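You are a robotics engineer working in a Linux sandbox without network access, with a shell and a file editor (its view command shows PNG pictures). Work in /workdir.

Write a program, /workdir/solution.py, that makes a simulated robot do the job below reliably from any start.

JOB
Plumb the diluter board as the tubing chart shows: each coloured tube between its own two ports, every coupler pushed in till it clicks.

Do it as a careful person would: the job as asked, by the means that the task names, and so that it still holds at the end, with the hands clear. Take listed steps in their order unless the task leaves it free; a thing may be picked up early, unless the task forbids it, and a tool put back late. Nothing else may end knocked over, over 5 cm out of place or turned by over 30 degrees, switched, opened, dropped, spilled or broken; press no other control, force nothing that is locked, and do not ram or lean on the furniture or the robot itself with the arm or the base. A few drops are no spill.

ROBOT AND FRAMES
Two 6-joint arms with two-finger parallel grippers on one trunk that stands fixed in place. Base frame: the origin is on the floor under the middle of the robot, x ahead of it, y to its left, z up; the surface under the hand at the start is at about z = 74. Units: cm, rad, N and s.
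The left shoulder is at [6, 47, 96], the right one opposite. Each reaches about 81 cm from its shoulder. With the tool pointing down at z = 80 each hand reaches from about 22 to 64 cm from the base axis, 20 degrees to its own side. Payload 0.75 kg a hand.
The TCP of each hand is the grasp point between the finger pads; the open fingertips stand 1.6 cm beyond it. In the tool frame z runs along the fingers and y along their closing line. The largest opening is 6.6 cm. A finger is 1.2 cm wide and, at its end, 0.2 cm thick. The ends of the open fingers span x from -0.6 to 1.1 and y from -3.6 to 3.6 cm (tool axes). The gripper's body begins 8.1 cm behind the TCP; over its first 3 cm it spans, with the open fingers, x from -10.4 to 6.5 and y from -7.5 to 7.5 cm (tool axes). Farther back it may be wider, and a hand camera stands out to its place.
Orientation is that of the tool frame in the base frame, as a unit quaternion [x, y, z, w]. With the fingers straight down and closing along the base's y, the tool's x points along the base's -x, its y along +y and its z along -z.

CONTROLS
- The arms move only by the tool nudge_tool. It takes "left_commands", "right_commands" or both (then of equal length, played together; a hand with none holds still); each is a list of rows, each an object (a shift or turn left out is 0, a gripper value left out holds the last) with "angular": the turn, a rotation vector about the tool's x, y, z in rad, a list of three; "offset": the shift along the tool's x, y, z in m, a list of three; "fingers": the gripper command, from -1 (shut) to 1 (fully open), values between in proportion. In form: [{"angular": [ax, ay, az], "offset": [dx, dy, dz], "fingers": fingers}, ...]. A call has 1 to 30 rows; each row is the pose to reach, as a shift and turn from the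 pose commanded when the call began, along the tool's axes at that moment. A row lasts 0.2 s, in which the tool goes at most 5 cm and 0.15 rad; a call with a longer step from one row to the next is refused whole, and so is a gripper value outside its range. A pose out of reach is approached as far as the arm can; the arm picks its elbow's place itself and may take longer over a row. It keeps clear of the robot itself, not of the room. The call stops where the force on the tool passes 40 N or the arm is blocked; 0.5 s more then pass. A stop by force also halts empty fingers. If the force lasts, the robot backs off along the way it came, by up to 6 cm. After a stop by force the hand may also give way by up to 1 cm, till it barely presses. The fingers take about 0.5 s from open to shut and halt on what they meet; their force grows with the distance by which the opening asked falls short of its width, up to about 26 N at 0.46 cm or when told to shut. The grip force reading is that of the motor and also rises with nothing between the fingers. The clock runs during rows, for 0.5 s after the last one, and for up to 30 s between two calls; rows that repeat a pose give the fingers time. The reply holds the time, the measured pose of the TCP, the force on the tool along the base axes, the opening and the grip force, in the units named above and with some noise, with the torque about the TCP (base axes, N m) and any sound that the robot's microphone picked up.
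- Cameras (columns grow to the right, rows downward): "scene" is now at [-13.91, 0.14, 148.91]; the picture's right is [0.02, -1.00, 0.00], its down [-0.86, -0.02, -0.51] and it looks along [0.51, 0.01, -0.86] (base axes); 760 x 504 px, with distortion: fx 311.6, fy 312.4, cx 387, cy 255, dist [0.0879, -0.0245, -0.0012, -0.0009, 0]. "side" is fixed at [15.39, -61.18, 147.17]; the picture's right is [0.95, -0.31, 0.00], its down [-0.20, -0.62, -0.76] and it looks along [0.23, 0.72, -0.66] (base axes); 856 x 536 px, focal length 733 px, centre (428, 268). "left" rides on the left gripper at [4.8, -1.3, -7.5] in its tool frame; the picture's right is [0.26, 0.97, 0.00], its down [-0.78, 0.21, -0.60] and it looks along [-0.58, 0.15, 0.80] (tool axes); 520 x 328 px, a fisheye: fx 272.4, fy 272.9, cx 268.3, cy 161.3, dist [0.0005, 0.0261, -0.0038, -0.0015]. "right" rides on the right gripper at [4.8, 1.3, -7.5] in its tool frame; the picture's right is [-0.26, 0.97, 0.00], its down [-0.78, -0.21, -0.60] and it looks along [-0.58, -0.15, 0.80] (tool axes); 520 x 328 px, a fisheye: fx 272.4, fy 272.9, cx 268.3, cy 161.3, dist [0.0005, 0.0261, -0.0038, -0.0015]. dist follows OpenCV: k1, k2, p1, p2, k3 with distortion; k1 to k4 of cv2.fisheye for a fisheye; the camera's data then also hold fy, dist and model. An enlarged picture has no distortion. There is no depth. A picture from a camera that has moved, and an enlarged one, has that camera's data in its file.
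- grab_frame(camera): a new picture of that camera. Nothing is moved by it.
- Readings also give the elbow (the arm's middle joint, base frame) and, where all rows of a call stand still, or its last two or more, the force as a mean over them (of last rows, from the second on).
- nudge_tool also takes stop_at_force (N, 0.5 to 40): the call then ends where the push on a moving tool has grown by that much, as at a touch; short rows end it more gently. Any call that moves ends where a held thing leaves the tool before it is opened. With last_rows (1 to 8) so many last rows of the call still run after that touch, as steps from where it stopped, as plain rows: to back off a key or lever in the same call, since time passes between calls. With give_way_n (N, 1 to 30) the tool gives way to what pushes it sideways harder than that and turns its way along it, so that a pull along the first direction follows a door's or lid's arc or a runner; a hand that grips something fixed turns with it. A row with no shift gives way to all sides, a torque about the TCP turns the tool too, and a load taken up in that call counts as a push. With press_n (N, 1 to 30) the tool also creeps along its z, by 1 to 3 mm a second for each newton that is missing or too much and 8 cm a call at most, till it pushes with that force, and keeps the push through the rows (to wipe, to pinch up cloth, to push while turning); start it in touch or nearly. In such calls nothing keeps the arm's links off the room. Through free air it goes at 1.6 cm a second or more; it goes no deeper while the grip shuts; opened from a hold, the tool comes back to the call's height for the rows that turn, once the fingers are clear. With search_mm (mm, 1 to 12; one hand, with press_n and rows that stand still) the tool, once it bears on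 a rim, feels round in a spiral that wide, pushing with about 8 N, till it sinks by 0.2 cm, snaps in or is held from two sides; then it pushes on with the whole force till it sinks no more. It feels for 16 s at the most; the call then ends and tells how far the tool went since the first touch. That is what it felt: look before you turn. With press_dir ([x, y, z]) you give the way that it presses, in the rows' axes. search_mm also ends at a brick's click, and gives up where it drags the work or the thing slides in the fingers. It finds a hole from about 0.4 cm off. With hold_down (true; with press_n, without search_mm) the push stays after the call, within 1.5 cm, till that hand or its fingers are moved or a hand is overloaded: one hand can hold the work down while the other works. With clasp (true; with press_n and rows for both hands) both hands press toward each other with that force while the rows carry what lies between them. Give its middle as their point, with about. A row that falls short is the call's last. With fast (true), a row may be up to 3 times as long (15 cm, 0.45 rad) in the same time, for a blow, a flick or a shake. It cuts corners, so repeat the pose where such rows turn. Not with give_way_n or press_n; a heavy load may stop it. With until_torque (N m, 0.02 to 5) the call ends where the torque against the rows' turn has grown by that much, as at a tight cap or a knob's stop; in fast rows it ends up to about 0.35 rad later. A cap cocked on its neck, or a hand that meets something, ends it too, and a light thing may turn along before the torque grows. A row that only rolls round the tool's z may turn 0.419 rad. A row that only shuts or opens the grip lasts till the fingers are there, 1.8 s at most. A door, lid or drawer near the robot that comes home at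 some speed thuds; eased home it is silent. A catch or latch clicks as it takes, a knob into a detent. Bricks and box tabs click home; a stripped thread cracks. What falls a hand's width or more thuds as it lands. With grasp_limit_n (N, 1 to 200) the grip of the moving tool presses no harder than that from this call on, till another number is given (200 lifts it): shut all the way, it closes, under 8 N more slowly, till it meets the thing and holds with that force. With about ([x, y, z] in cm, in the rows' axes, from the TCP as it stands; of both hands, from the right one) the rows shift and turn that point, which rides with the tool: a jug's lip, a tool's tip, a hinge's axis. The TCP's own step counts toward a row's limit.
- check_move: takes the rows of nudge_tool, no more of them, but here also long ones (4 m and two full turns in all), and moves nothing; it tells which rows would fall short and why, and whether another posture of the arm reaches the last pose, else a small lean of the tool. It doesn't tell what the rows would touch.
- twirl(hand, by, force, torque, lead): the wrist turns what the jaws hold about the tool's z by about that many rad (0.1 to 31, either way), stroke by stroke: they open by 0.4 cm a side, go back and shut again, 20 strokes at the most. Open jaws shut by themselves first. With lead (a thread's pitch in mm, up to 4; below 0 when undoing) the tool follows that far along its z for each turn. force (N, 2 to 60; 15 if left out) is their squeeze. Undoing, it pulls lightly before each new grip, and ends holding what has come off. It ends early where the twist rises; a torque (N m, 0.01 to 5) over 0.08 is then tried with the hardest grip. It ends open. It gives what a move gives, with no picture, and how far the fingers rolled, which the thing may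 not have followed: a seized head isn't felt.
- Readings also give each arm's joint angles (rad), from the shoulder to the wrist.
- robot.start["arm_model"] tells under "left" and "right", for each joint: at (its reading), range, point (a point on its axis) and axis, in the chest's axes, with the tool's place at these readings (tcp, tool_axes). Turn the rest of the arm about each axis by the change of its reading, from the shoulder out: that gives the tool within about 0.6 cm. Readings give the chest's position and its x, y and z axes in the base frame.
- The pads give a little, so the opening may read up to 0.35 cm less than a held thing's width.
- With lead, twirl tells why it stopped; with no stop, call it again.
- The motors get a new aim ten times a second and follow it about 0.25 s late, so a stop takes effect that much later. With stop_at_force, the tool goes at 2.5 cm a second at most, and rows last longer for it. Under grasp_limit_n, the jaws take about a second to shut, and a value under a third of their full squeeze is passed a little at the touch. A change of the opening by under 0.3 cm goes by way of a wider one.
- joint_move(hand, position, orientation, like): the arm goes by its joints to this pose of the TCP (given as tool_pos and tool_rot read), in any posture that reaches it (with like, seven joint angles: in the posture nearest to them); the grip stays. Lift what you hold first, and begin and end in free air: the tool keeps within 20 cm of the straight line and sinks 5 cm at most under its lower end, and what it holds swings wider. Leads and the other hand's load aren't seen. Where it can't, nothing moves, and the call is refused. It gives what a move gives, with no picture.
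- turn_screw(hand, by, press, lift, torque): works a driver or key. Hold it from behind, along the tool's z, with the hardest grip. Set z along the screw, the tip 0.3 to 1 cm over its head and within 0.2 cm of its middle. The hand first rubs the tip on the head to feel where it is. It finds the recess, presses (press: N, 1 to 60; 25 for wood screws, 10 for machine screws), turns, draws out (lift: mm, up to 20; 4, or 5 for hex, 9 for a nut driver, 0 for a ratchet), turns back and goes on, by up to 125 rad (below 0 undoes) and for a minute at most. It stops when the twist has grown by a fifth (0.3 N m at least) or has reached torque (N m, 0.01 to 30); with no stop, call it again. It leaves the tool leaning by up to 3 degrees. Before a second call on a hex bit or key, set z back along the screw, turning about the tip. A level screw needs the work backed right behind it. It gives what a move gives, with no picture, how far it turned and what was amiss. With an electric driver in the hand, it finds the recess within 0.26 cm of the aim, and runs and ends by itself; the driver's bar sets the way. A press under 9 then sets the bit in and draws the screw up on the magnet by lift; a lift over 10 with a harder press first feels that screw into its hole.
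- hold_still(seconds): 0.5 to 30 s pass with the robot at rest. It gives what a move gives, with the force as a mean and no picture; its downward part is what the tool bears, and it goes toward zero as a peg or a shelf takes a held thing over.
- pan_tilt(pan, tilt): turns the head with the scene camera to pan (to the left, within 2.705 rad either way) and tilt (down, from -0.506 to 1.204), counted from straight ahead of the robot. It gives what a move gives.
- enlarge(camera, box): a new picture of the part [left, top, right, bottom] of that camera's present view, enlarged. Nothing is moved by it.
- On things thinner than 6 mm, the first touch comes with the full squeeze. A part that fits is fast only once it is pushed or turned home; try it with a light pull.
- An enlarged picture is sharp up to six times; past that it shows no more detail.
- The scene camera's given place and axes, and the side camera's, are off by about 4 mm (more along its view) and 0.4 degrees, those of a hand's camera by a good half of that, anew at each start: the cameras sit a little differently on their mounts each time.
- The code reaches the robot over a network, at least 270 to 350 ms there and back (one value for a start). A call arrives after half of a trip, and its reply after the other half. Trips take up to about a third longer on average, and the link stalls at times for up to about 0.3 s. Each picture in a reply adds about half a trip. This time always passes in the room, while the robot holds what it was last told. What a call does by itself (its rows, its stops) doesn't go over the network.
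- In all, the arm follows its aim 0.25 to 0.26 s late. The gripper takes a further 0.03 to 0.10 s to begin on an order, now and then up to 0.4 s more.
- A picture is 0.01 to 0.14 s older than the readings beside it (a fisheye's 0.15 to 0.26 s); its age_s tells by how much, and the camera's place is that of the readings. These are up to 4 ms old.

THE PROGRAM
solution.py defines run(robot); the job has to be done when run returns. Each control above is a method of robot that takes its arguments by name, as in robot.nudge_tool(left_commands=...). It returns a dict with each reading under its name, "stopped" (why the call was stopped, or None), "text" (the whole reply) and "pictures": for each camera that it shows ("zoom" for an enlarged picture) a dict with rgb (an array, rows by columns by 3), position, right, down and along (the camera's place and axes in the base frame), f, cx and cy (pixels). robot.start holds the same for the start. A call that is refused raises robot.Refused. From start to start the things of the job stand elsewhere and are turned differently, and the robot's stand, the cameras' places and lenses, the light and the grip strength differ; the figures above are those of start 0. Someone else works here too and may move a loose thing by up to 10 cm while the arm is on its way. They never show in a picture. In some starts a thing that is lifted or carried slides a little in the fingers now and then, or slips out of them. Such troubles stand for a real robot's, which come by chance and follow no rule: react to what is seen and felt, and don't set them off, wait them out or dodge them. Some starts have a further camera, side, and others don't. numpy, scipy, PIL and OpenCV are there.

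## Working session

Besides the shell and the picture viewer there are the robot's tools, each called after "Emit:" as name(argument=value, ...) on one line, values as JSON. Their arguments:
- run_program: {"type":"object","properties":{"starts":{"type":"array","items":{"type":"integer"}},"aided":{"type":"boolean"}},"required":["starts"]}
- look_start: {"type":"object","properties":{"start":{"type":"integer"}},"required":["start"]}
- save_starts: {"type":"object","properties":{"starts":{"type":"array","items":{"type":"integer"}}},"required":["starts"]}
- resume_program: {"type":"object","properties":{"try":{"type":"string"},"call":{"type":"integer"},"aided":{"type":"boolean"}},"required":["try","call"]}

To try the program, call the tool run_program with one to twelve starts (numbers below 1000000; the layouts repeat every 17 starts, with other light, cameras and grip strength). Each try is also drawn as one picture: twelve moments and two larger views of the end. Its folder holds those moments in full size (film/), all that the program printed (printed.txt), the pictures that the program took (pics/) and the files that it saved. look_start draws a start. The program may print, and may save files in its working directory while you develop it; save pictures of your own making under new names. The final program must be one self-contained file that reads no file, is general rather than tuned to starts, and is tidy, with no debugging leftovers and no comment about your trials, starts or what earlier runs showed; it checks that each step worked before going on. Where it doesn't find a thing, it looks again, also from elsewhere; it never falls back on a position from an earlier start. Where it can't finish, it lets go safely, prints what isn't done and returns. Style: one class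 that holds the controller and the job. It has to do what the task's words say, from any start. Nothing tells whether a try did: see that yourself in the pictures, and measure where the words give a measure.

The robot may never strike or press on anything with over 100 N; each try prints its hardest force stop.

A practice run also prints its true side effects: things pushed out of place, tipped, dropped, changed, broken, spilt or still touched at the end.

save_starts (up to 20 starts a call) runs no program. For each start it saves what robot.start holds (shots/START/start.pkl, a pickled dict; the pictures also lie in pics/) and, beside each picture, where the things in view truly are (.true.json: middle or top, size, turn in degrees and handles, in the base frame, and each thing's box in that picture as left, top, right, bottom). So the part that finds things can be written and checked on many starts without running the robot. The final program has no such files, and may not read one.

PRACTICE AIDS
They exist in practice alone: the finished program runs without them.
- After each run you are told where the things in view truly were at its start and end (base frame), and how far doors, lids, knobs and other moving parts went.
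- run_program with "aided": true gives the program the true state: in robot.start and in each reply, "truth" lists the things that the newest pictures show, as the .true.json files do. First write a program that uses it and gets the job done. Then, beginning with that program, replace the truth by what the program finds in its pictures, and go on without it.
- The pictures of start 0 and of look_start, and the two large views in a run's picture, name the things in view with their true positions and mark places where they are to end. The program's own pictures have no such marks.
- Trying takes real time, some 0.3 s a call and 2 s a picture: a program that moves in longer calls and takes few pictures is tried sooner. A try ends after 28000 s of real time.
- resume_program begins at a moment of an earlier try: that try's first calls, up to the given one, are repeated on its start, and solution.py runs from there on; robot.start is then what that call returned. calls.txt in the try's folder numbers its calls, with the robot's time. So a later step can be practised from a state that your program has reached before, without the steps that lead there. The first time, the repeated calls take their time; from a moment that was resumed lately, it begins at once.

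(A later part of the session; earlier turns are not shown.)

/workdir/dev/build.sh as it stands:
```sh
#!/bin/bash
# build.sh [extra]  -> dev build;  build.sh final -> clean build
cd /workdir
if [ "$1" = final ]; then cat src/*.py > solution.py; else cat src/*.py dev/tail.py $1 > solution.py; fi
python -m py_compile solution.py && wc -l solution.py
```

```bash
cd /workdir && sed -n 1,420p src/d_job.py
```

```text
# ---------------------------------------------------------------- the job

TIMINGS = ((0.05, 0.55, 0.35, 1.0), (0.05, 0.95, 0.05, 0.95), (0.45, 1.0, 0.0, 0.6))
SHIFT_ANGLES = np.radians([52, 70, 90, 115])
SHIFT_COST = 2.5
TRIES_PER_TUBE = (6, 12, 16)    # after the first, second and last round of the tubes


class Plumber:
    """Finds the board, the chart and the tubes, and plugs the couplers in one at a time.

    Places are those that the scene camera sees; drift is what each arm's readings add to them.
    A held coupler is given in the tool frame.
    """

    def __init__(self, robot):
        self.robot = robot
        self.readings = dict(robot.start)
        self.lenses = robot.start["pictures"]
        self.drift = {hand: np.zeros(3) for hand in SIDE}
        self.command = dict.fromkeys(SIDE)
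        self.lead = {hand: np.zeros(6) for hand in SIDE}
        self.trim = {hand: np.zeros(6) for hand in SIDE}
        self.mount = {hand: inverse(self.tool(hand)) @ camera_pose(self.lenses[hand])
                      for hand in SIDE}
        self.cast = {}
        self.head = None
        self.board = None
        self.chart = {}
        self.seated = {}
        self.loose = {colour: [] for colour in COLOURS}
        self.lying = {colour: np.zeros((0, 3)) for colour in COLOURS}
        self.length = dict.fromkeys(COLOURS, 24.0)
        self.held = None
        self.clicked = False
        self.failures = []
        self.phantoms = {colour: [] for colour in COLOURS}
        self.shifts = dict.fromkeys(COLOURS, 0)

    # ------------------------------------------------------------ moving

    def call(self, control, **arguments):
        reply = getattr(self.robot, control)(**arguments)
        self.readings.update(reply)
        self.clicked |= "snap" in reply["text"]
        return reply

    def tool(self, hand):
        return pose_of(self.readings[f"{hand}_tool_pos"] - self.drift[hand],
                       Rotation.from_quat(self.readings[f"{hand}_tool_rot"]).as_matrix())

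    def opening(self, hand):
        return self.readings[f"{hand}_grip_width"]

    def joints(self, hand, pose):
        return joints_for(hand, shifted(pose, self.drift[hand]))

    def take_over(self, hand):
        """Command the arm to where it is, so that the relative moves that follow add up truly."""
        joints = self.joints(hand, self.tool(hand))
        pose = self.command[hand] = tool_at(hand, joints - sag(hand, joints))
        with contextlib.suppress(self.robot.Refused):
            self.call("joint_move", hand=hand, position=list(pose[:3, 3]),
                      orientation=list(Rotation.from_matrix(pose[:3, :3]).as_quat()),
                      like=list(self.readings[f"{hand}_joint angles"]))

    def drive(self, hand, targets, opening=None, loads=0):
        """Take the joints through the targets, each led by its lag. False if the arm was stopped.

        loads, one for each target, lead the joints further so that the tool bears on something."""
        if self.command[hand] is None:
            self.take_over(hand)
        aims = []
        for before, target in zip([self.joints(hand, self.tool(hand)), *targets], targets):
            self.lead[hand] = np.where(np.abs(target - before) > 8e-4,
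                                       np.sign(target - before) * PLAY, self.lead[hand])
            aims.append(target + self.lead[hand] + self.trim[hand] - sag(hand, target))
        stops = [self.command[hand], *(tool_at(hand, aim) for aim in np.add(aims, loads))]
        poses = [pose for a, b in itertools.pairwise(stops) for pose in straight(a, b, 4.8, 0.12)]
        while poses:
            steps = list(itertools.takewhile(
                lambda step: np.linalg.norm(rotvec_of(step)) < 2.0,
                [inverse(self.command[hand]) @ pose for pose in poses[:30]]))
            rows = [{"offset": list(step[:3, 3] / 100), "angular": list(rotvec_of(step))}
                    for step in steps]
            if opening is not None:
                rows[0]["fingers"] = opening / 3.3 - 1
            try:
                stopped = self.call("nudge_tool", **{f"{hand}_commands": rows})["stopped"]
            except self.robot.Refused:
                return False
            if stopped:
                self.command[hand] = None
                return False
            self.command[hand], poses = poses[len(rows) - 1], poses[len(rows):]
        return True

    def follow(self, hand, path, opening=None):
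        """A long move, with time to settle at its end. False if it was stopped."""
        self.trim[hand] = np.zeros(6)
        return self.drive(hand, [self.joints(hand, pose) for pose in [*path, path[-1]]], opening)

    def slide(self, hand, shift):
        """A short, straight move. False if it was stopped."""
        path = straight(self.tool(hand), shifted(self.tool(hand), shift), 1.2)
        return self.drive(hand, [self.joints(hand, pose) for pose in path])

    def miss(self, hand, goal, onward):
        """How far the tool is from the goal; the way in which it will go on counts little."""
        offset = self.tool(hand)[:3, 3] - goal[:3, 3]
        return distance(offset, 0.6 * (offset @ onward) * onward)

    def ease(self, hand, goal, onward, within, opening=None):
        """Bring the tool to within this distance of the goal. False if it can't get there.

        Each joint runs up to the goal the way in which it will go on, so that its friction is
        the same every time, and what is left over is made up for in the next run-up."""
        path = straight(self.tool(hand), shifted(goal, -0.5 * onward), 1.2)
        if self.strain(hand, [*path, goal], slack=0.09) == np.inf:
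            return False
        target = self.joints(hand, goal)
        step = self.joints(hand, shifted(goal, 0.5 * onward)) - target
        run_up = np.copysign(np.maximum(np.abs(step), 0.004), step)
        way = [self.joints(hand, pose) for pose in path[:-1]]
        for _ in range(4):
            way += [target - share * run_up for share in (1, 1, 0.65, 0.3, 0, 0)]
            if not self.drive(hand, way, opening):
                return False
            left, way = target - self.joints(hand, self.tool(hand)), []
            self.trim[hand] = np.clip(self.trim[hand] + 0.65 * left, -MOST_TRIM, MOST_TRIM)
            if self.miss(hand, goal, onward) < within:
                break
        return self.miss(hand, goal, onward) < 1.0

    def push(self, hand, shift, forces):
        """Shift the held coupler, then make its tip bear with each of these forces in turn."""
        tool = self.tool(hand)
        targets = [self.joints(hand, pose) for pose in straight(tool, shifted(tool, shift), 0.2)]
        loads = yielding(hand, targets[-1], self.held[0] + TIP * self.held[1],
                         [np.zeros(3)] * len(targets) + list(forces))
        return self.drive(hand, targets + targets[-1:] * len(forces), loads=loads)

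    def grip(self, hand, opening):
        self.call("nudge_tool", **{f"{hand}_commands": [{"fingers": opening / 3.3 - 1}]})

    def travel(self, hand, goal, opening=WIDE_OPENING):
        """Take the empty hand to a pose by its joints, over whatever is in the way."""
        first, last = self.joints(hand, self.tool(hand)), self.joints(hand, goal)
        count = int(np.abs(last - first).max() / 0.09) + 12
        shares = np.linspace(0, 1, count)[1:, None]
        tubes, ways = self.arches(), []
        for hop, wait in ((0, 0), (0.15, 0), (0.2, 0.15), (0.35, 0.2), (0.5, 0.25)):
            joints = first + (last - first) * ramp(shares, wait, 1 - wait)
            joints[:, 1:2] -= hop * ramp(np.minimum(shares, 1 - shares), 0, 0.25)
            path = [shifted(tool_at(hand, row), -self.drift[hand]) for row in joints]
            crowding = self.crowding(hand, path[1:-1], opening, tubes, room=2.0)
            ways.append((min(crowding, 100 - 2 * hop) + hop, path))
            if crowding == 0:
                break
        return self.follow(hand, min(ways, key=lambda way: way[0])[1], opening)

    def park(self, hand):
        """Take the hand out of the scene camera's view of the table."""
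        goal = pose_of([28, 45 * SIDE[hand], 102], axes(-UP, level(np.pi)))
        for _ in range(3):
            if distance(self.tool(hand)[:3, 3], goal[:3, 3]) < 5 or self.travel(hand, goal):
                break
            self.slide(hand, 4 * UP)
        self.command[hand] = None

    # ------------------------------------------------------------ looking

    def look(self, camera, place, points):
        """An enlarged picture of these points by a camera that is now at this place."""
        lens = self.lenses[camera]
        local = unit(carry(inverse(place), points))
        off_axis = np.arccos(local[:, 2:])
        radius = off_axis if lens.get("model") == "fisheye" else np.tan(off_axis)
        pixels = unit(local[:, :2] + 1e-9) * radius * lens["f"] + [lens["cx"], lens["cy"]]
        size = np.array(lens["rgb"].shape[1::-1])
        low = np.clip(pixels.min(axis=0), 0, size - 60)
        high = np.clip(pixels.max(axis=0), low + 60, size)
        shot = self.call("enlarge", camera=camera,
                         box=[int(edge) for edge in (*low, *high)])["pictures"]["zoom"]
        picture = develop(shot, place, self.cast.get(camera))
        self.cast[camera] = picture["cast"]
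        return picture

    def hand_look(self, hand, points, margin):
        """A picture of these points by the hand's camera, and a mask of the fingers in it."""
        place = self.tool(hand) @ self.mount[hand]
        corners = np.array([(x, y, 0) for x in (-1, 1) for y in (-1, 1)]) @ place[:3, :3].T
        around = np.reshape(points, (-1, 1, 3)) + margin * corners
        picture = self.look(hand, place, around.reshape(-1, 3))
        return picture, finger_cover(picture, self.tool(hand), self.opening(hand))

    def aim_head(self, pan, tilt):
        self.call("pan_tilt", pan=pan, tilt=tilt)
        self.head = camera_pose(self.call("grab_frame", camera="scene")["pictures"]["scene"])

    def scene_look(self, frame, xs, ys, zs):
        return self.look("scene", self.head, carry(frame, list(itertools.product(xs, ys, zs))))

    def find_board_and_chart(self):
        for pan, tilt in ((0, 0.85), (0.15, 0.75), (-0.15, 0.95), (0, 0.7)):
            self.cast.pop("scene", None)
            self.aim_head(pan, tilt)
            board, match = find_board(self.scene_look(np.eye(4), (28, 72), (-40, 40), [TABLE_Z]))
            if match > 0.3:
                self.board = board
                self.chart = read_chart(self.scene_look(board, [17], (-32, 32), (70, 104)), board)
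                if self.chart:
                    return True
        return False

    def port(self, name, z=PORT_Z):
        return carry(self.board, [*PORTS[name], z])

    def calibrate(self, hand):
        """Set the hand's camera by its fingers, and the arm's drift by two rings on the board."""
        rings = [self.port(name) for name, (_, y) in PORTS.items() if y * SIDE[hand] > 15]
        middle = np.mean(rings, axis=0)
        toward = heading_of(middle - shoulder(hand))
        fingers_seen = False
        for height, swing in ((7, 0), (9, 0.4), (6, -0.4), (11, 0)):
            self.travel(hand, pose_of(middle + height * UP + 1.5 * level(toward + swing),
                                      axes(-UP, -level(toward + swing))), 3.6)
            if not fingers_seen:
                tool = self.tool(hand)
                picture, _ = self.hand_look(hand, carry(tool, [0, 0, 0.5]), 4.0)
                shift, on_edge = fit_fingers(picture, tool, self.opening(hand))
                fingers_seen = on_edge > 0.6
                self.mount[hand] = shifted(self.mount[hand], -shift * fingers_seen)
            picture, hidden = self.hand_look(hand, rings, 5.0)
            guess, _ = climb(lambda trials: sum(ring_scores(picture, ring + trials) for ring in rings),
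                             scattered([4, 4, 3], 20000), np.full(3, 0.15))
            fits = [fit_port(picture, ring + guess, 0.6, hidden) for ring in rings]
            if fingers_seen and all(fits):
                self.drift[hand] += np.mean([fit[0] for fit in fits], axis=0) - middle
                return True
        return False

    def anchor(self, colour):
        """The centre of this tube's coupler that is already plugged in, or None."""
        ports = [name for name in self.chart[colour] if name in self.seated]
        return self.port(ports[0], SEATED_Z) if ports else None

    def open_ports(self, colour):
        return [name for name in self.chart[colour] if name not in self.seated]

    def on_board(self, points):
        return (np.abs(carry(inverse(self.board), points)[..., :2] - [2, 0]) < [10.6, 23]).all(axis=-1)

    def spot(self, picture, colour, hidden=0):
        """What looks like a coupler of this colour in a picture of the table: (coupler, score)."""
        depth = distance(at_height(picture, np.array(picture["shade"].shape[::-1]) / 2, 76),
                         picture["eye"])
        like = likeness(picture, colour, depth) * (1 - hidden) * cover(
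            picture, [carry(self.board, list(itertools.product(*TABLE_TOP, [TABLE_Z])))])
        others = np.max([likeness(picture, other, depth) for other in HUES if other != colour], axis=0)
        clear = cv2.erode(like, np.ones((2, 2))) * (cv2.dilate(others, disc(4)) < 0.3)
        pixels = np.argwhere(clear > 0.7)[::3, ::-1]
        points = at_height(picture, pixels.reshape(-1, 2), 74.5)
        if self.anchor(colour) is None:
            self.lying[colour] = np.concatenate([self.lying[colour], points[~self.on_board(points)]])
        upright = [upright_coupler(picture, like, self.port(name, SEATED_Z + 0.7))
                   for name in PORTS if name not in self.seated]
        found = [(coupler, match + end_score(picture, like, *coupler))
                 for coupler, match in upright if match > 0.6]
        if colour == "black":
            like = like * (1 - cover(picture, [carry(self.board, [*place, z] + circle(1.1, 12))
                                               for place in (*PORT_XY, KNOB) for z in (PORT_Z, 79)]))
        found += [resting_coupler(picture, like, self.board, pixel, self.anchor(colour))
                  for pixel in thick_spots(like, 0.7 * picture["f"] / depth, 12)]
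        if self.anchor(colour) is not None:
            plugged = self.anchor(colour) - picture["eye"]
            found = [(coupler, match) for coupler, match in found if distance(plugged, 0)
                     * angle_between(coupler[0] - picture["eye"], plugged) > 3]
        return [(coupler, match - 0.15 * self.on_board(coupler[0])) for coupler, match in found]

    def believe(self, colour, sightings):
        """Take the likeliest of these sightings for the tube's loose couplers."""
        def credit(sighting):
            (centre, _), match = sighting
            return match - 0.2 * sum(distance(centre, place) < 3 for place in self.phantoms[colour])

        anchor, kept = self.anchor(colour), []
        for coupler, match in sorted(sightings, key=credit, reverse=True):
            ends = [centre for (centre, _), _ in kept] + ([] if anchor is None else [anchor])
            if match > 0.4 and len(ends) < 2 and all(
                    4 < distance(coupler[0], end) < LONGEST_TUBE for end in ends):
                kept.append((coupler, match))
        self.loose[colour] = [coupler for coupler, _ in kept]
        if len(kept) == 2 and min(match for _, match in kept) > 0.47:
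            span = distance(*(centre for centre, _ in self.loose[colour]))
            self.length[colour] = max(self.length[colour], span)

    def survey(self):
        """Check the plugged couplers, and find the loose ones, in a fresh overview."""
        picture = self.scene_look(self.board, (-31, 16), (-42, 29), [TABLE_Z])
        for name, colour in list(self.seated.items()):
            seat = self.port(name, SEATED_Z)
            barrel = project(picture, seat + 0.9 * UP + scattered([0.4, 0.4, 0.6], 100))
            like = likeness(picture, colour, distance(seat, picture["eye"]))
            if sample(like, barrel[None]).mean() < 0.05:
                del self.seated[name]
        for colour in COLOURS:
            self.lying[colour] = np.zeros((0, 3))
            self.believe(colour, self.spot(picture, colour) if self.open_ports(colour) else [])

    def search(self, colour):
        """Look over the table for this tube with the hands' cameras, and plan from what they see."""
        sightings = []
        for hand, ys in (("left", (18, 0)), ("right", (-16, -32))):
            for x, y in itertools.product((-22, -3), ys):
                middle = carry(self.board, [x, y, TABLE_Z])
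                toward = level(heading_of(middle - shoulder(hand)))
                pose = pose_of(middle + 22 * UP - 4 * toward, axes(-UP - 0.3 * toward, -toward))
                if self.strain(hand, [pose]) < np.inf and self.travel(hand, pose, 6.6):
                    picture, hidden = self.hand_look(hand, middle, 14)
                    sightings += self.spot(picture, colour, hidden)
            self.park(hand)
        for _ in range(3):
            self.believe(colour, sightings)
            plan = self.plan(colour)
            if plan["cost"] < np.inf:
                break
            sightings = [(coupler, match) for coupler, match in sightings
                         if all(distance(coupler[0], centre) > 3 for centre, _ in self.loose[colour])]
        return plan

    # ------------------------------------------------------------ planning

    def strain(self, hand, poses, slack=0.0):
        """A cost for nearness to the joints' limits; infinite where the arm can't follow."""
        joints = np.array([self.joints(hand, pose) for pose in poses])
        margins = np.minimum(joints - JOINTS_LOW, JOINTS_HIGH - joints)
        if margins.min() < -slack or np.abs(np.diff(joints, axis=0)).max(initial=0) > 0.6:
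            return np.inf
        return 2 * float(ramp(margins, 0.35, 0).max(axis=0).sum())

    def arches(self, in_hand=None):
        """Points along the tubes that rise from the board, but only a stub of the one in hand."""
        points = [np.zeros((0, 3))]
        for colour, names in self.chart.items():
            ends = [(self.port(name, SEATED_Z), -UP) for name in names if name in self.seated]
            if len(ends) == 1 and colour != in_hand:
                ends += self.loose[colour][:1]
            if len(ends) == 2:
                points.append(arch(*ends, self.length[colour]))
            elif ends:
                points.append(ends[0][0] + np.outer(np.arange(2.5, 8), UP))
        return np.concatenate(points)

    def crowding(self, hand, poses, opening, tubes, held=None, room=1.0):
        """A cost for the hand's nearness to things; infinite where it would hit a solid one.

        Along a path, as against a few poses on the spot, each touch of a tube adds up."""
        if self.board is None:
            return 0.0 if min(pose[2, 3] for pose in poses) > 92 else np.inf
        body = gripper_points(opening)
        if held is not None:
            body = np.concatenate([body, held[0] + np.outer([0.7, 1.5, TIP + 0.2], held[1])])
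        wanted = room * np.clip(0.25 * (1.6 - body[:, 2]), 0.15, 1.5) + (room - 1)
        points = np.array([carry(pose, body) for pose in poses])
        plugs = [(x - 0.8, x + 0.8, y - 0.8, y + 0.8, SEATED_Z + TIP + 0.3)
                 for x, y in (PORTS[name] for name in self.seated)]
        gaps = solid_gaps(carry(inverse(self.board), points), np.array([*BOARD_PARTS, *plugs]))
        deck = np.maximum(points[..., 0] + self.drift[hand][0] - DECK_X, points[..., 2] - DECK_Z)
        gaps = np.minimum(gaps, deck)
        if gaps.min() < 0:
            return np.inf
        cost = 4 * float(ramp(gaps / wanted, 1, 0).max())
        if len(tubes):
            near = gripper_tree(opening).query([carry(inverse(pose), tubes) for pose in poses],
                                               distance_upper_bound=3)[0]
            stiffness = 0.4 + ramp(tubes[:, 2], 86, 81)
            touches = (ramp(near, 0.8 + 0.7 * room, 0.5) * stiffness).sum(axis=1)
            cost += float(touches.max() + 0.7 * touches.sum() * (len(poses) > 4))
        return cost

    def snagging(self, colour, grasp):
        """A cost for other tubes that the fingers would meet or catch in this grasp."""
        others = carry(inverse(grasp), np.concatenate(
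            [points for other, points in self.lying.items() if other != colour]))
        if not len(others):
            return 0.0
        near = min(gripper_tree(width).query(others)[0].min() for width in (HELD_WIDTH, PICK_OPENING))
        return 9 * float(ramp(near, 0.9, 0.2))

    def distrust(self, pose):
        """A cost for each time that picking or plugging has failed in about this pose."""
        return 2.5 * sum(distance(failed[:3, 3], pose[:3, 3]) < 2
                         and angle_between(failed[:3, 2], pose[:3, 2]) < 0.3
                         for failed in self.failures)

    def stranding(self, end):
        """A cost for leaving a tube's end at this place: too near the board or the table's edge."""
        x, y, _ = carry(inverse(self.board), end)
        return 8 * ramp(x, -14, -8) + 4 * ramp(x, -24, -29) + 4 * ramp(abs(y), 20, 27)

    def grasps(self, hand, colour, coupler, angles, neck=0.0):
        """The ways in which this hand can take the coupler, the cheapest first: (cost, grasp)."""
        centre, axis = coupler
        anchor, tubes = self.anchor(colour), self.arches(colour)
        if anchor is not None:
            tubes = np.concatenate([tubes, arch((anchor, -UP), coupler, self.length[colour])[:-5]])
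        lying = abs(axis[2]) < 0.25
        rolls = [0, 0.2, -0.2] if lying else np.radians(np.arange(-120, 121, 15))
        found = []
        for angle, roll in itertools.product(angles, rolls):
            inward = turn(axis * roll) @ axes(axis, [1e-3, 0, -1])[:, 0]
            grasp = grasp_pose(centre - neck * axis, axis, inward, angle)
            poses = [backed_off(grasp, back) for back in (0, 2, 4, 6)]
            cost = self.strain(hand, poses) + (40 if lying else 0.8) * roll ** 2 + neck
            if cost < np.inf:
                cost += self.crowding(hand, poses, PICK_OPENING, tubes)
            if cost < np.inf:
```

```bash
cd /workdir && sed -n 420,810p src/d_job.py
```

```text
            if cost < np.inf:
                found.append((cost + self.snagging(colour, grasp) + self.distrust(grasp), grasp))
        return sorted(found, key=lambda item: item[0])

    def pluggings(self, hand, colour, name, held, other_end):
        """The poses in which this hand can have the held coupler seated: (cost, pose)."""
        seat = self.port(name, SEATED_Z)
        tubes = np.concatenate([self.arches(colour),
                                arch((seat, -UP), other_end, self.length[colour])[5:]])
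        for heading in np.radians(np.arange(-180, 180, 10)):
            final = posed(held, seat, -UP, level(heading))
            poses = [final, shifted(final, 2 * UP), shifted(final, (HOVER_Z - SEATED_Z) * UP),
                     shifted(final, UP - 4 * final[:3, 2])]
            cost = self.strain(hand, poses)
            if cost < np.inf:
                backward = abs(wrapped(heading_of(other_end[0] - seat) - heading))
                cost += self.crowding(hand, poses, PICK_OPENING, tubes)
                cost += 4 * ramp(backward, 1.4, np.pi) + self.distrust(final)
            if cost < np.inf:
                yield cost, final

    def routes(self, colour, centre, other, name):
        """Ways for a coupler to go to a port: (cost, detour, how the other end will then be)."""
        anchor, hover = self.anchor(colour), self.port(name, HOVER_Z)
        if anchor is None:
            detours = [[carry(self.board, [front, np.clip(PORTS[name][1] + side, -30, 25), 80.5])]
                       for front in (-14, -22) for side in (-8, 0, 8)]
        else:
            radius = max(9.0, (distance(centre[:2], anchor[:2]) + distance(hover[:2], anchor[:2])) / 2)
            halfway = unit(unit((centre - anchor) * [1, 1, 0]) + unit((hover - anchor) * [1, 1, 0]))
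            detours = [[(anchor + sign * radius * halfway) * [1, 1, 0] + HOVER_Z * UP]
                       for sign in (1, -1)]
        for detour in [[], *detours]:
            line = along_line([centre, *detour, hover], 30)
            cost = 0.03 * np.linalg.norm(np.diff(line, axis=0), axis=1).sum()
            if anchor is None:
                end = trailed(other, line, self.length[colour], STANDOFF)
                second = next(self.port(port) for port in self.chart[colour] if port != name)
                swing = abs(wrapped(heading_of(end - hover) - heading_of(second - hover)))
                yield cost + self.stranding(end) + 1.5 * swing, detour, standing_at(end, hover)
            else:
                closest = np.linalg.norm((line - anchor)[:, :2], axis=1).min()
                cost += 6 * ramp(closest, min(9, distance(hover[:2], anchor[:2])), 2)
                yield cost, detour, (anchor, -UP)

    def deliveries(self, hand, colour, start, held, other):
        """The ways to bring a held coupler over an open port, as options for best_option."""
        centre = carry(start, held[0])
        for name in self.open_ports(colour):
            routes = sorted(self.routes(colour, centre, other, name), key=lambda route: route[0])[:3]
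            for cost, final in self.pluggings(hand, colour, name, held, routes[0][2]):
                hover = self.port(name, HOVER_Z) - 1.8 * level(heading_of(final[:3, 2]))
                twist = 0.7 * tilt_and_yaw(start, final)[1] ** 2
                for route_cost, detour, end in routes:
                    yield {"cost": cost + twist + route_cost, "hand": hand, "start": start,
                           "held": held, "stops": [*detour, hover], "final": final,
                           "port": name, "other end": end}

    def resting_places(self, colour, centre, other):
        """Places where a coupler could be put down: (cost of plugging from there, coupler)."""
        anchor, length = self.anchor(colour), self.length[colour]
        if anchor is None:
            layouts = []
            for x, y in itertools.product((-15, -19, -23), (-31, -25, -18, -13, -8, 8, 13, 18, 22)):
                place = carry(self.board, [x, y, TABLE_Z + BARREL])
                end = trailed(other, [centre, place], length, 1.0)
                x, y, _ = carry(inverse(self.board), end)
                risk = (0.35 * max(0, length - distance(place, other)) + 4 * ramp(x, -12, -8)
                        + 5 * ramp(x, -26, -31) + 10 * ramp(y, 23, 28) + 5 * ramp(y, -30, -38))
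                layouts.append((risk, [(place, unit(place - end)), (end, unit(end - place))]))
        else:
            places = [anchor + STANDOFF * length * level(bearing)
                      for bearing in np.radians(np.arange(0, 360, 20))]
            layouts = [(self.stranding(place), [standing_at(place, anchor)]) for place in places]
        places = [(risk + self.plan_plugging(colour, couplers)["cost"], couplers[0])
                  for risk, couplers in layouts if risk < 5]
        return sorted(places, key=lambda place: place[0])[:8]

    def set_downs(self, hand, colour, start, held, places):
        """The ways to put a held coupler down at these places, as options for best_option."""
        tubes = self.arches(colour)
        for cost, (centre, axis) in places:
            final = posed(held, centre + 0.4 * UP, axis, -UP)
            poses = [final, backed_off(final, 4)]
            cost += self.strain(hand, poses) + self.crowding(hand, poses, PICK_OPENING, tubes)
            cost += 0.03 * distance(centre, carry(start, held[0]))
            cost += 0.3 * tilt_and_yaw(start, final)[1] ** 2 + self.distrust(final)
            yield {"cost": cost + SHIFT_COST * (1 + 2 * self.shifts[colour]),
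                   "hand": hand, "start": start, "held": held, "stops": [centre + 3.5 * UP],
                   "final": final, "port": None}

    def transport(self, option, tubes):
        """The best path that lifts the held coupler and takes it by the stops, and its cost."""
        hand, start, held = option["hand"], option["start"], option["held"]
        centre = carry(start, held[0])
        best = np.inf, None
        for extra, timing in itertools.product((0, 3.5, 8, 12), TIMINGS):
            if best[0] < 0.6 * extra + 0.5:
                break
            lift = max(1.5, (81.0 if self.on_board(centre) else 78.5) + extra - centre[2])
            rise = straight(start, shifted(start, lift * UP), 1.5)
            path = rise + carrying(rise[-1], held[0], [stop + extra * UP for stop in option["stops"]],
                                   *tilt_and_yaw(start, option["final"]), timing)
            if extra:
                path += straight(path[-1], shifted(path[-1], -extra * UP), 1.5)
            cost = 0.6 * extra + self.strain(hand, path, slack=0.05)
            if cost < best[0]:
                cost += self.crowding(hand, path[len(rise) - 1::2], HELD_WIDTH, tubes, held)
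            if cost < best[0]:
                best = cost, path
        return best

    def best_option(self, colour, options):
        """The cheapest option, with its path; its cost is infinite if none can be carried out."""
        best, tubes = {"cost": np.inf}, self.arches(colour)
        for option in sorted(options, key=lambda option: option["cost"])[:60]:
            if option["cost"] >= best["cost"] - 1.0:
                break
            extra, path = self.transport(option, tubes)
            if option["cost"] + extra < best["cost"]:
                best = dict(option, cost=option["cost"] + extra, path=path)
        return best

    def other_end(self, colour, coupler, couplers):
        """The centre of the tube's other loose coupler, or a guess at it."""
        centre, axis = coupler
        others = [other for other, _ in couplers if distance(other, centre) > 5]
        return others[0] if others else centre - self.length[colour] * axis

    def plan_plugging(self, colour, couplers):
        """The best way to take one of these couplers and plug it in."""
        options = []
        for hand, coupler in itertools.product(SIDE, couplers):
            other = self.other_end(colour, coupler, couplers)
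            for cost, grasp in self.grasps(hand, colour, coupler, [GRIP_ANGLE])[:4]:
                options += [dict(option, cost=option["cost"] + cost) for option in self.deliveries(
                    hand, colour, grasp, moved(inverse(grasp), coupler), other)]
        return self.best_option(colour, options)

    def plan_shifting(self, colour, couplers):
        """The best way to take one of these couplers to where it can be plugged in from."""
        options = []
        for coupler in couplers:
            grasps = [(hand, *found) for hand, neck in itertools.product(SIDE, (0, NECK))
                      for found in self.grasps(hand, colour, coupler, SHIFT_ANGLES, neck)[:8]]
            places = grasps and self.resting_places(colour, coupler[0],
                                                    self.other_end(colour, coupler, couplers))
            places = [place for place in places if distance(place[1][0], coupler[0]) > 3]
            for hand, cost, grasp in grasps:
                options += [dict(option, cost=option["cost"] + cost) for option in self.set_downs(
                    hand, colour, grasp, moved(inverse(grasp), coupler), places)]
        return self.best_option(colour, options)

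    def plan(self, colour, plugging=None):
        """The best next step for this tube: to plug a coupler in, or first to shift one."""
        plans = [plugging or self.plan_plugging(colour, self.loose[colour])]
        if plans[0]["cost"] > 7.5:
            plans.append(self.plan_shifting(colour, self.loose[colour]))
        return min(plans, key=lambda plan: plan["cost"])

    # ------------------------------------------------------------ handling a coupler

    def find_coupler(self, hand, colour, coupler, reach, lean):
        """The coupler near this guess as the hand's camera shows it, or None."""
        for more in (0, 1):
            picture, hidden = self.hand_look(hand, coupler[0] - 0.3 * coupler[1], 2.9 + reach + more)
            centre, axis, match, on_edge = fit_coupler(picture, colour, *coupler, reach + more,
                                                       lean + 0.3 * more, hidden)
            if match > 0.25 and on_edge > 0.5 and match + on_edge > 1.05:
                return centre, axis
        return None

    def approach(self, colour, plan):
        """Bring a hand over the coupler, planning anew if it isn't as thought.

        Returns the plan and the coupler as the hand sees it, or None."""
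        for lean in (0.25, 0.25, 0.45):
            if plan["cost"] == np.inf:
                return None
            hand, expected = plan["hand"], moved(plan["start"], plan["held"])
            self.park(next(other for other in SIDE if other != hand))
            seen = (self.travel(hand, backed_off(plan["start"], 6))
                    and self.find_coupler(hand, colour, expected, 2.5, 0.55))
            if not seen:
                self.failures.append(plan["start"])
                self.phantoms[colour].append(expected[0])
                return None
            centre, axis = seen
            if distance(centre, expected[0]) < 2 and angle_between(axis, expected[1]) < lean:
                return plan, seen
            axis = axis if abs(axis[2]) > 0.2 else unit(axis * [1, 1, 0])
            z = max(floor_under(self.board, centre) + resting_height(axis), centre[2] - 1)
            self.loose[colour] = [(np.array([*centre[:2], z]), axis)] + [
                other for other in self.loose[colour] if distance(other[0], expected[0]) > 1]
            plan = self.plan(colour)
        return None

    def pick(self, hand, colour, plan, coupler):
        """Close the fingers on the coupler as the plan has it. True if they hold it."""
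        angle, neck = angle_between(plan["held"][1], UP), neck_of(plan["held"])
        for back in (2.2, 0, 0, 0):
            centre, axis = coupler
            grasp = grasp_pose(centre - neck * axis, axis, axes(axis, plan["start"][:3, 2])[:, 0], angle)
            onward = grasp[:3, 3] - backed_off(grasp, 1)[:3, 3]
            if self.miss(hand, grasp, onward) < 0.18:
                break
            if not self.ease(hand, backed_off(grasp, back), onward, 0.12 + 0.15 * back, PICK_OPENING):
                if self.miss(hand, grasp, onward) < 0.4:
                    break
                return False
            coupler = self.find_coupler(hand, colour, coupler, 0.5 + 0.2 * back, 0.2)
            if not coupler:
                return False
        self.grip(hand, 0)
        centre, axis = moved(inverse(self.tool(hand)), coupler)
        self.held = centre * [1, 0, 1], unit(axis * [1, 0, 1])
        return self.holding(hand)

    def holding(self, hand):
        return (0.15 if neck_of(self.held) > NECK - 1 else 0.95) < self.opening(hand) < 1.6

    def sight_port(self, hand, colour, port, reach):
        """Measure the held coupler and the port in one picture.

        Returns whether the coupler was seen in the fingers, and (port, its normal) or None."""
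        tool = self.tool(hand)
        centre, axis = moved(tool, self.held)
        picture, hidden = self.hand_look(hand, [centre - 0.8 * axis, port], 1.6 + 0.7 * reach)
        for slip, lean in ((0.6, 0.25), (1.5, 0.7)):
            *seen, match, on_edge = fit_coupler(picture, colour, centre, axis, slip, lean, hidden,
                                                tool[:3, 1])
            if match > 0.25 and on_edge > 0.7:
                self.held = moved(inverse(tool), seen)
                break
        hidden = np.maximum(hidden, coupler_cover(picture, *moved(tool, self.held)))
        return self.holding(hand) and match + on_edge > 1.0, fit_port(picture, port, reach, hidden)

    def tip(self, hand):
        return carry(self.tool(hand), self.held[0] + TIP * self.held[1])

    def find_port(self, hand, colour, name):
        """Find the port from above, from a few places if need be: (port, its normal), or None."""
        frame = axes(UP, self.tool(hand)[:3, 2])
        for step in ((-1.5, 0, 0), (0, 1.2, 0.3), (-0.5, -2.4, 0), None):
            in_hand, port = self.sight_port(hand, colour, self.port(name), 3.0)
            if in_hand and port:
                return port
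            if not (step and self.holding(hand) and self.slide(hand, frame @ step)):
                return None

    def line_up(self, hand, colour, name, port, normal):
        """Bring the stem just over the port's hole and square to it: (port, its normal), or None."""
        misses = 0
        for height in (1.2, 0.6, 0.6, 0.6, 0.6, 0.6):
            tool = self.tool(hand)
            rotation = turn(swing_onto(tool[:3, :3] @ self.held[1], -normal)) @ tool[:3, :3]
            goal = pose_of(port - rotation @ (self.held[0] + TIP * self.held[1]), rotation)
            final = posed(self.held, self.port(name, SEATED_Z), -UP, rotation[:, 2])
            if (misses > 1 or self.crowding(hand, [final], HELD_WIDTH, []) == np.inf
                    or not self.ease(hand, shifted(goal, height * normal), -normal,
                                     0.06 if height < 1 else 0.25)):
                return None
            in_hand, seen = self.sight_port(hand, colour, port, 0.6 + misses)
            if not (in_hand and seen):
                misses += 1
                continue
            port, normal = seen
            above = self.tip(hand) - port
            if (above @ normal < 0.9 and np.linalg.norm(np.cross(above, normal)) < 0.08
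                    and angle_between(self.tool(hand)[:3, :3] @ self.held[1], -normal) < 0.04):
                break
        return seen if in_hand else None

    def push_home(self, hand, port, normal):
        """Push the stem, now in the hole, home until it clicks, rocking it if need be."""
        round_about = np.tile(circle(1, 8), (2, 1))
        for force, rock in ((16, 0), (18, 6), (23, 9)):
            left = 1.2 + (self.tip(hand) - port) @ normal
            forces = [-normal * force * share for share in (0.3, 0.6, 1, 1)]
            if rock:
                forces += [*(rock * round_about - force * normal), -force * normal]
            if self.clicked or not self.push(hand, -normal * np.clip(left, 0, 0.9), forces):
                return

    def plug(self, hand, colour, name):
        """Set the held coupler, now near its port, into the hole and push it home."""
        self.clicked = False
        seen = self.find_port(hand, colour, name)
        for _ in range(5):
            seen = seen and self.line_up(hand, colour, name, *seen)
            if not seen:
                return False
            port, normal = seen
            self.push(hand, -normal * ((self.tip(hand) - port) @ normal + 0.5), [-2 * normal] * 2)
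            in_hand, seen_now = self.sight_port(hand, colour, port, 0.5)
            port, _ = seen_now or seen
            if in_hand and (port - self.tip(hand)) @ normal > 0.25:
                self.push_home(hand, port, normal)
            if self.clicked:
                self.seated[name] = colour
                self.push(hand, np.zeros(3), [np.zeros(3)])
                return True
            self.push(hand, 0.3 * normal, [6 * normal] * 2)
            self.slide(hand, normal * max(0, 1.0 - (self.tip(hand) - port) @ normal))
            in_hand, seen_now = self.sight_port(hand, colour, port, 0.8)
            seen = in_hand and (seen_now or seen)
        return False

    def deliver(self, hand, colour, other):
        """Carry the held coupler to a port and plug it in. Returns the option that was tried."""
        plan = self.best_option(colour, self.deliveries(hand, colour, self.tool(hand), self.held, other))
        if plan["cost"] < np.inf:
            if self.follow(hand, plan["path"]) and self.plug(hand, colour, plan["port"]):
                self.loose[colour], self.shifts[colour] = [plan["other end"]], 0
                return True
            self.failures.append(plan["final"])
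        return False

    def put_down(self, hand, colour, other):
        """Put the held coupler where it can well be taken again, or else on the table below."""
        start = self.tool(hand)
        places = self.resting_places(colour, carry(start, self.held[0]), other)
        places = [(min(cost, 40), coupler) for cost, coupler in places]
        plan = self.best_option(colour, self.set_downs(hand, colour, start, self.held, places))
        if plan["cost"] < np.inf:
            self.follow(hand, plan["path"] + straight(plan["path"][-1], plan["final"], 0.7))
            self.failures.append(plan["final"])
        self.shifts[colour] += 1

    def let_go(self, hand):
        self.grip(hand, PICK_OPENING)
        self.slide(hand, UP - 4 * self.tool(hand)[:3, 2])

    def advance(self, colour, plan):
        """Take a coupler of this colour, and plug it in or put it in a better place."""
        near = self.approach(colour, plan)
        if near is not None:
            plan, coupler = near
            hand, other = plan["hand"], self.other_end(colour, coupler, self.loose[colour])
            if not self.pick(hand, colour, plan, coupler):
                self.failures.append(plan["start"])
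            elif not (plan["port"] and self.deliver(hand, colour, other)) and self.holding(hand):
                self.put_down(hand, colour, other)
            self.let_go(hand)
        for hand in SIDE:
            self.park(hand)

    # ------------------------------------------------------------ the whole job

    def plumb(self, tries, limit):
        """Plug the tubes in, those with the farthest ports first, up to limit tries for each."""
        rank = {colour: -sum(PORTS[name][0] for name in self.chart[colour]) for colour in COLOURS}
        while True:
            self.survey()
            left = [colour for colour in COLOURS if self.open_ports(colour) and tries[colour] < limit]
            if not left:
                return
            due = ([colour for colour in left if self.anchor(colour) is not None]
                   or [colour for colour in left if rank[colour] == min(map(rank.get, left))])
            plans = {colour: self.plan_plugging(colour, self.loose[colour]) for colour in due}
            colour = min(due, key=lambda colour: plans[colour]["cost"])
            tries[colour] += 1
            plan = self.plan(colour, plans[colour])
            if plan["cost"] == np.inf:
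                plan = self.search(colour)
                tries[colour] += 2 * (plan["cost"] == np.inf)
            self.advance(colour, plan)

    def run(self):
        for hand in SIDE:
            self.park(hand)
        if not self.find_board_and_chart():
            print("Nothing done: the board or its chart wasn't found.")
            return
        for hand in SIDE:
            self.calibrate(hand)
            self.park(hand)
        tries = dict.fromkeys(COLOURS, 0)
        for limit in TRIES_PER_TUBE:
            self.plumb(tries, limit)
        missing = [name for name in PORTS if name not in self.seated]
        print("Not plugged in: " + ", ".join(missing) if missing else "All ten couplers clicked home.")


def run(robot):
    Plumber(robot).run()
```

```bash
cd /workdir && cp -r src src_v4 && dev/build.sh && cat dev/s.py
```

```text
1735 solution.py
import sys,re,glob
# compact trace:  s.py run [from to [regex]]
runs=[r.split('/')[-1] for p in sys.argv[1].split(',') for r in sorted(glob.glob('/workdir/runs/'+p+('_*' if '_' not in p else '')),key=lambda r:int(r.split('start')[1]))]
for run in runs:
  print('=====',run)
  a=float(sys.argv[2]) if len(sys.argv)>2 else None; b=float(sys.argv[3]) if len(sys.argv)>3 else 1e9
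  line=''
  for l in open('/workdir/runs/%s/trace.txt'%run):
    m=re.match(r'\s*([\d.]+) #(\d+)\s+(.*)',l)
    if not m: print(l.rstrip()[:200]); continue
    t=float(m[1]); s=re.sub(r'; the commanded pose is now the measured one|nudge_tool |\(\d+\.\ds cpu\)','',m[3]); s=re.sub(r'\s+',' ',s)
    if a is not None:
        if a<=t<=b and (len(sys.argv)<5 or re.search(sys.argv[4],s)): print(m[1],'#'+m[2],s[:190])
        continue
    if s.startswith('> advance'):
        if line: print(line)
        line='%.0f #%s %s:'%(t,m[2],s[10:].replace('PLAN ','').strip())
    elif s.startswith('< approach None'): line+=' NOT-SEEN'
    elif s.startswith('< pick False'): line+=' PICK-FAIL'
    elif s.startswith('> search'): line+=' SEARCH'
    elif s.startswith('< find_port None'): line+=' NO-PORT'
    elif s.endswith('LOST'): line+=' lost'
    elif s.startswith('> line_up'): line+=' L'
    elif s.startswith('< line_up None'): line+='(none)'
    elif s.startswith('> push_home'): line+=' H'
    elif s.startswith('< push_home False'): line+='(fail)'
    elif s.startswith('> put_down'): line+=' putdown'
    elif s.startswith('< deliver False'): line+=' DELIVER-FAIL'
    elif s.startswith('!!'): line+=' ['+s[3:].replace('None ','').replace('heard: ','')[:70]+']'
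    elif s.startswith('< calibrate False'): print(s)
    elif s.startswith('END'): print(line); line=''; print(m[1],'END',s.count(':'),'seated')
    elif s.startswith('Trace'): print(line); line=''; print(s)
```

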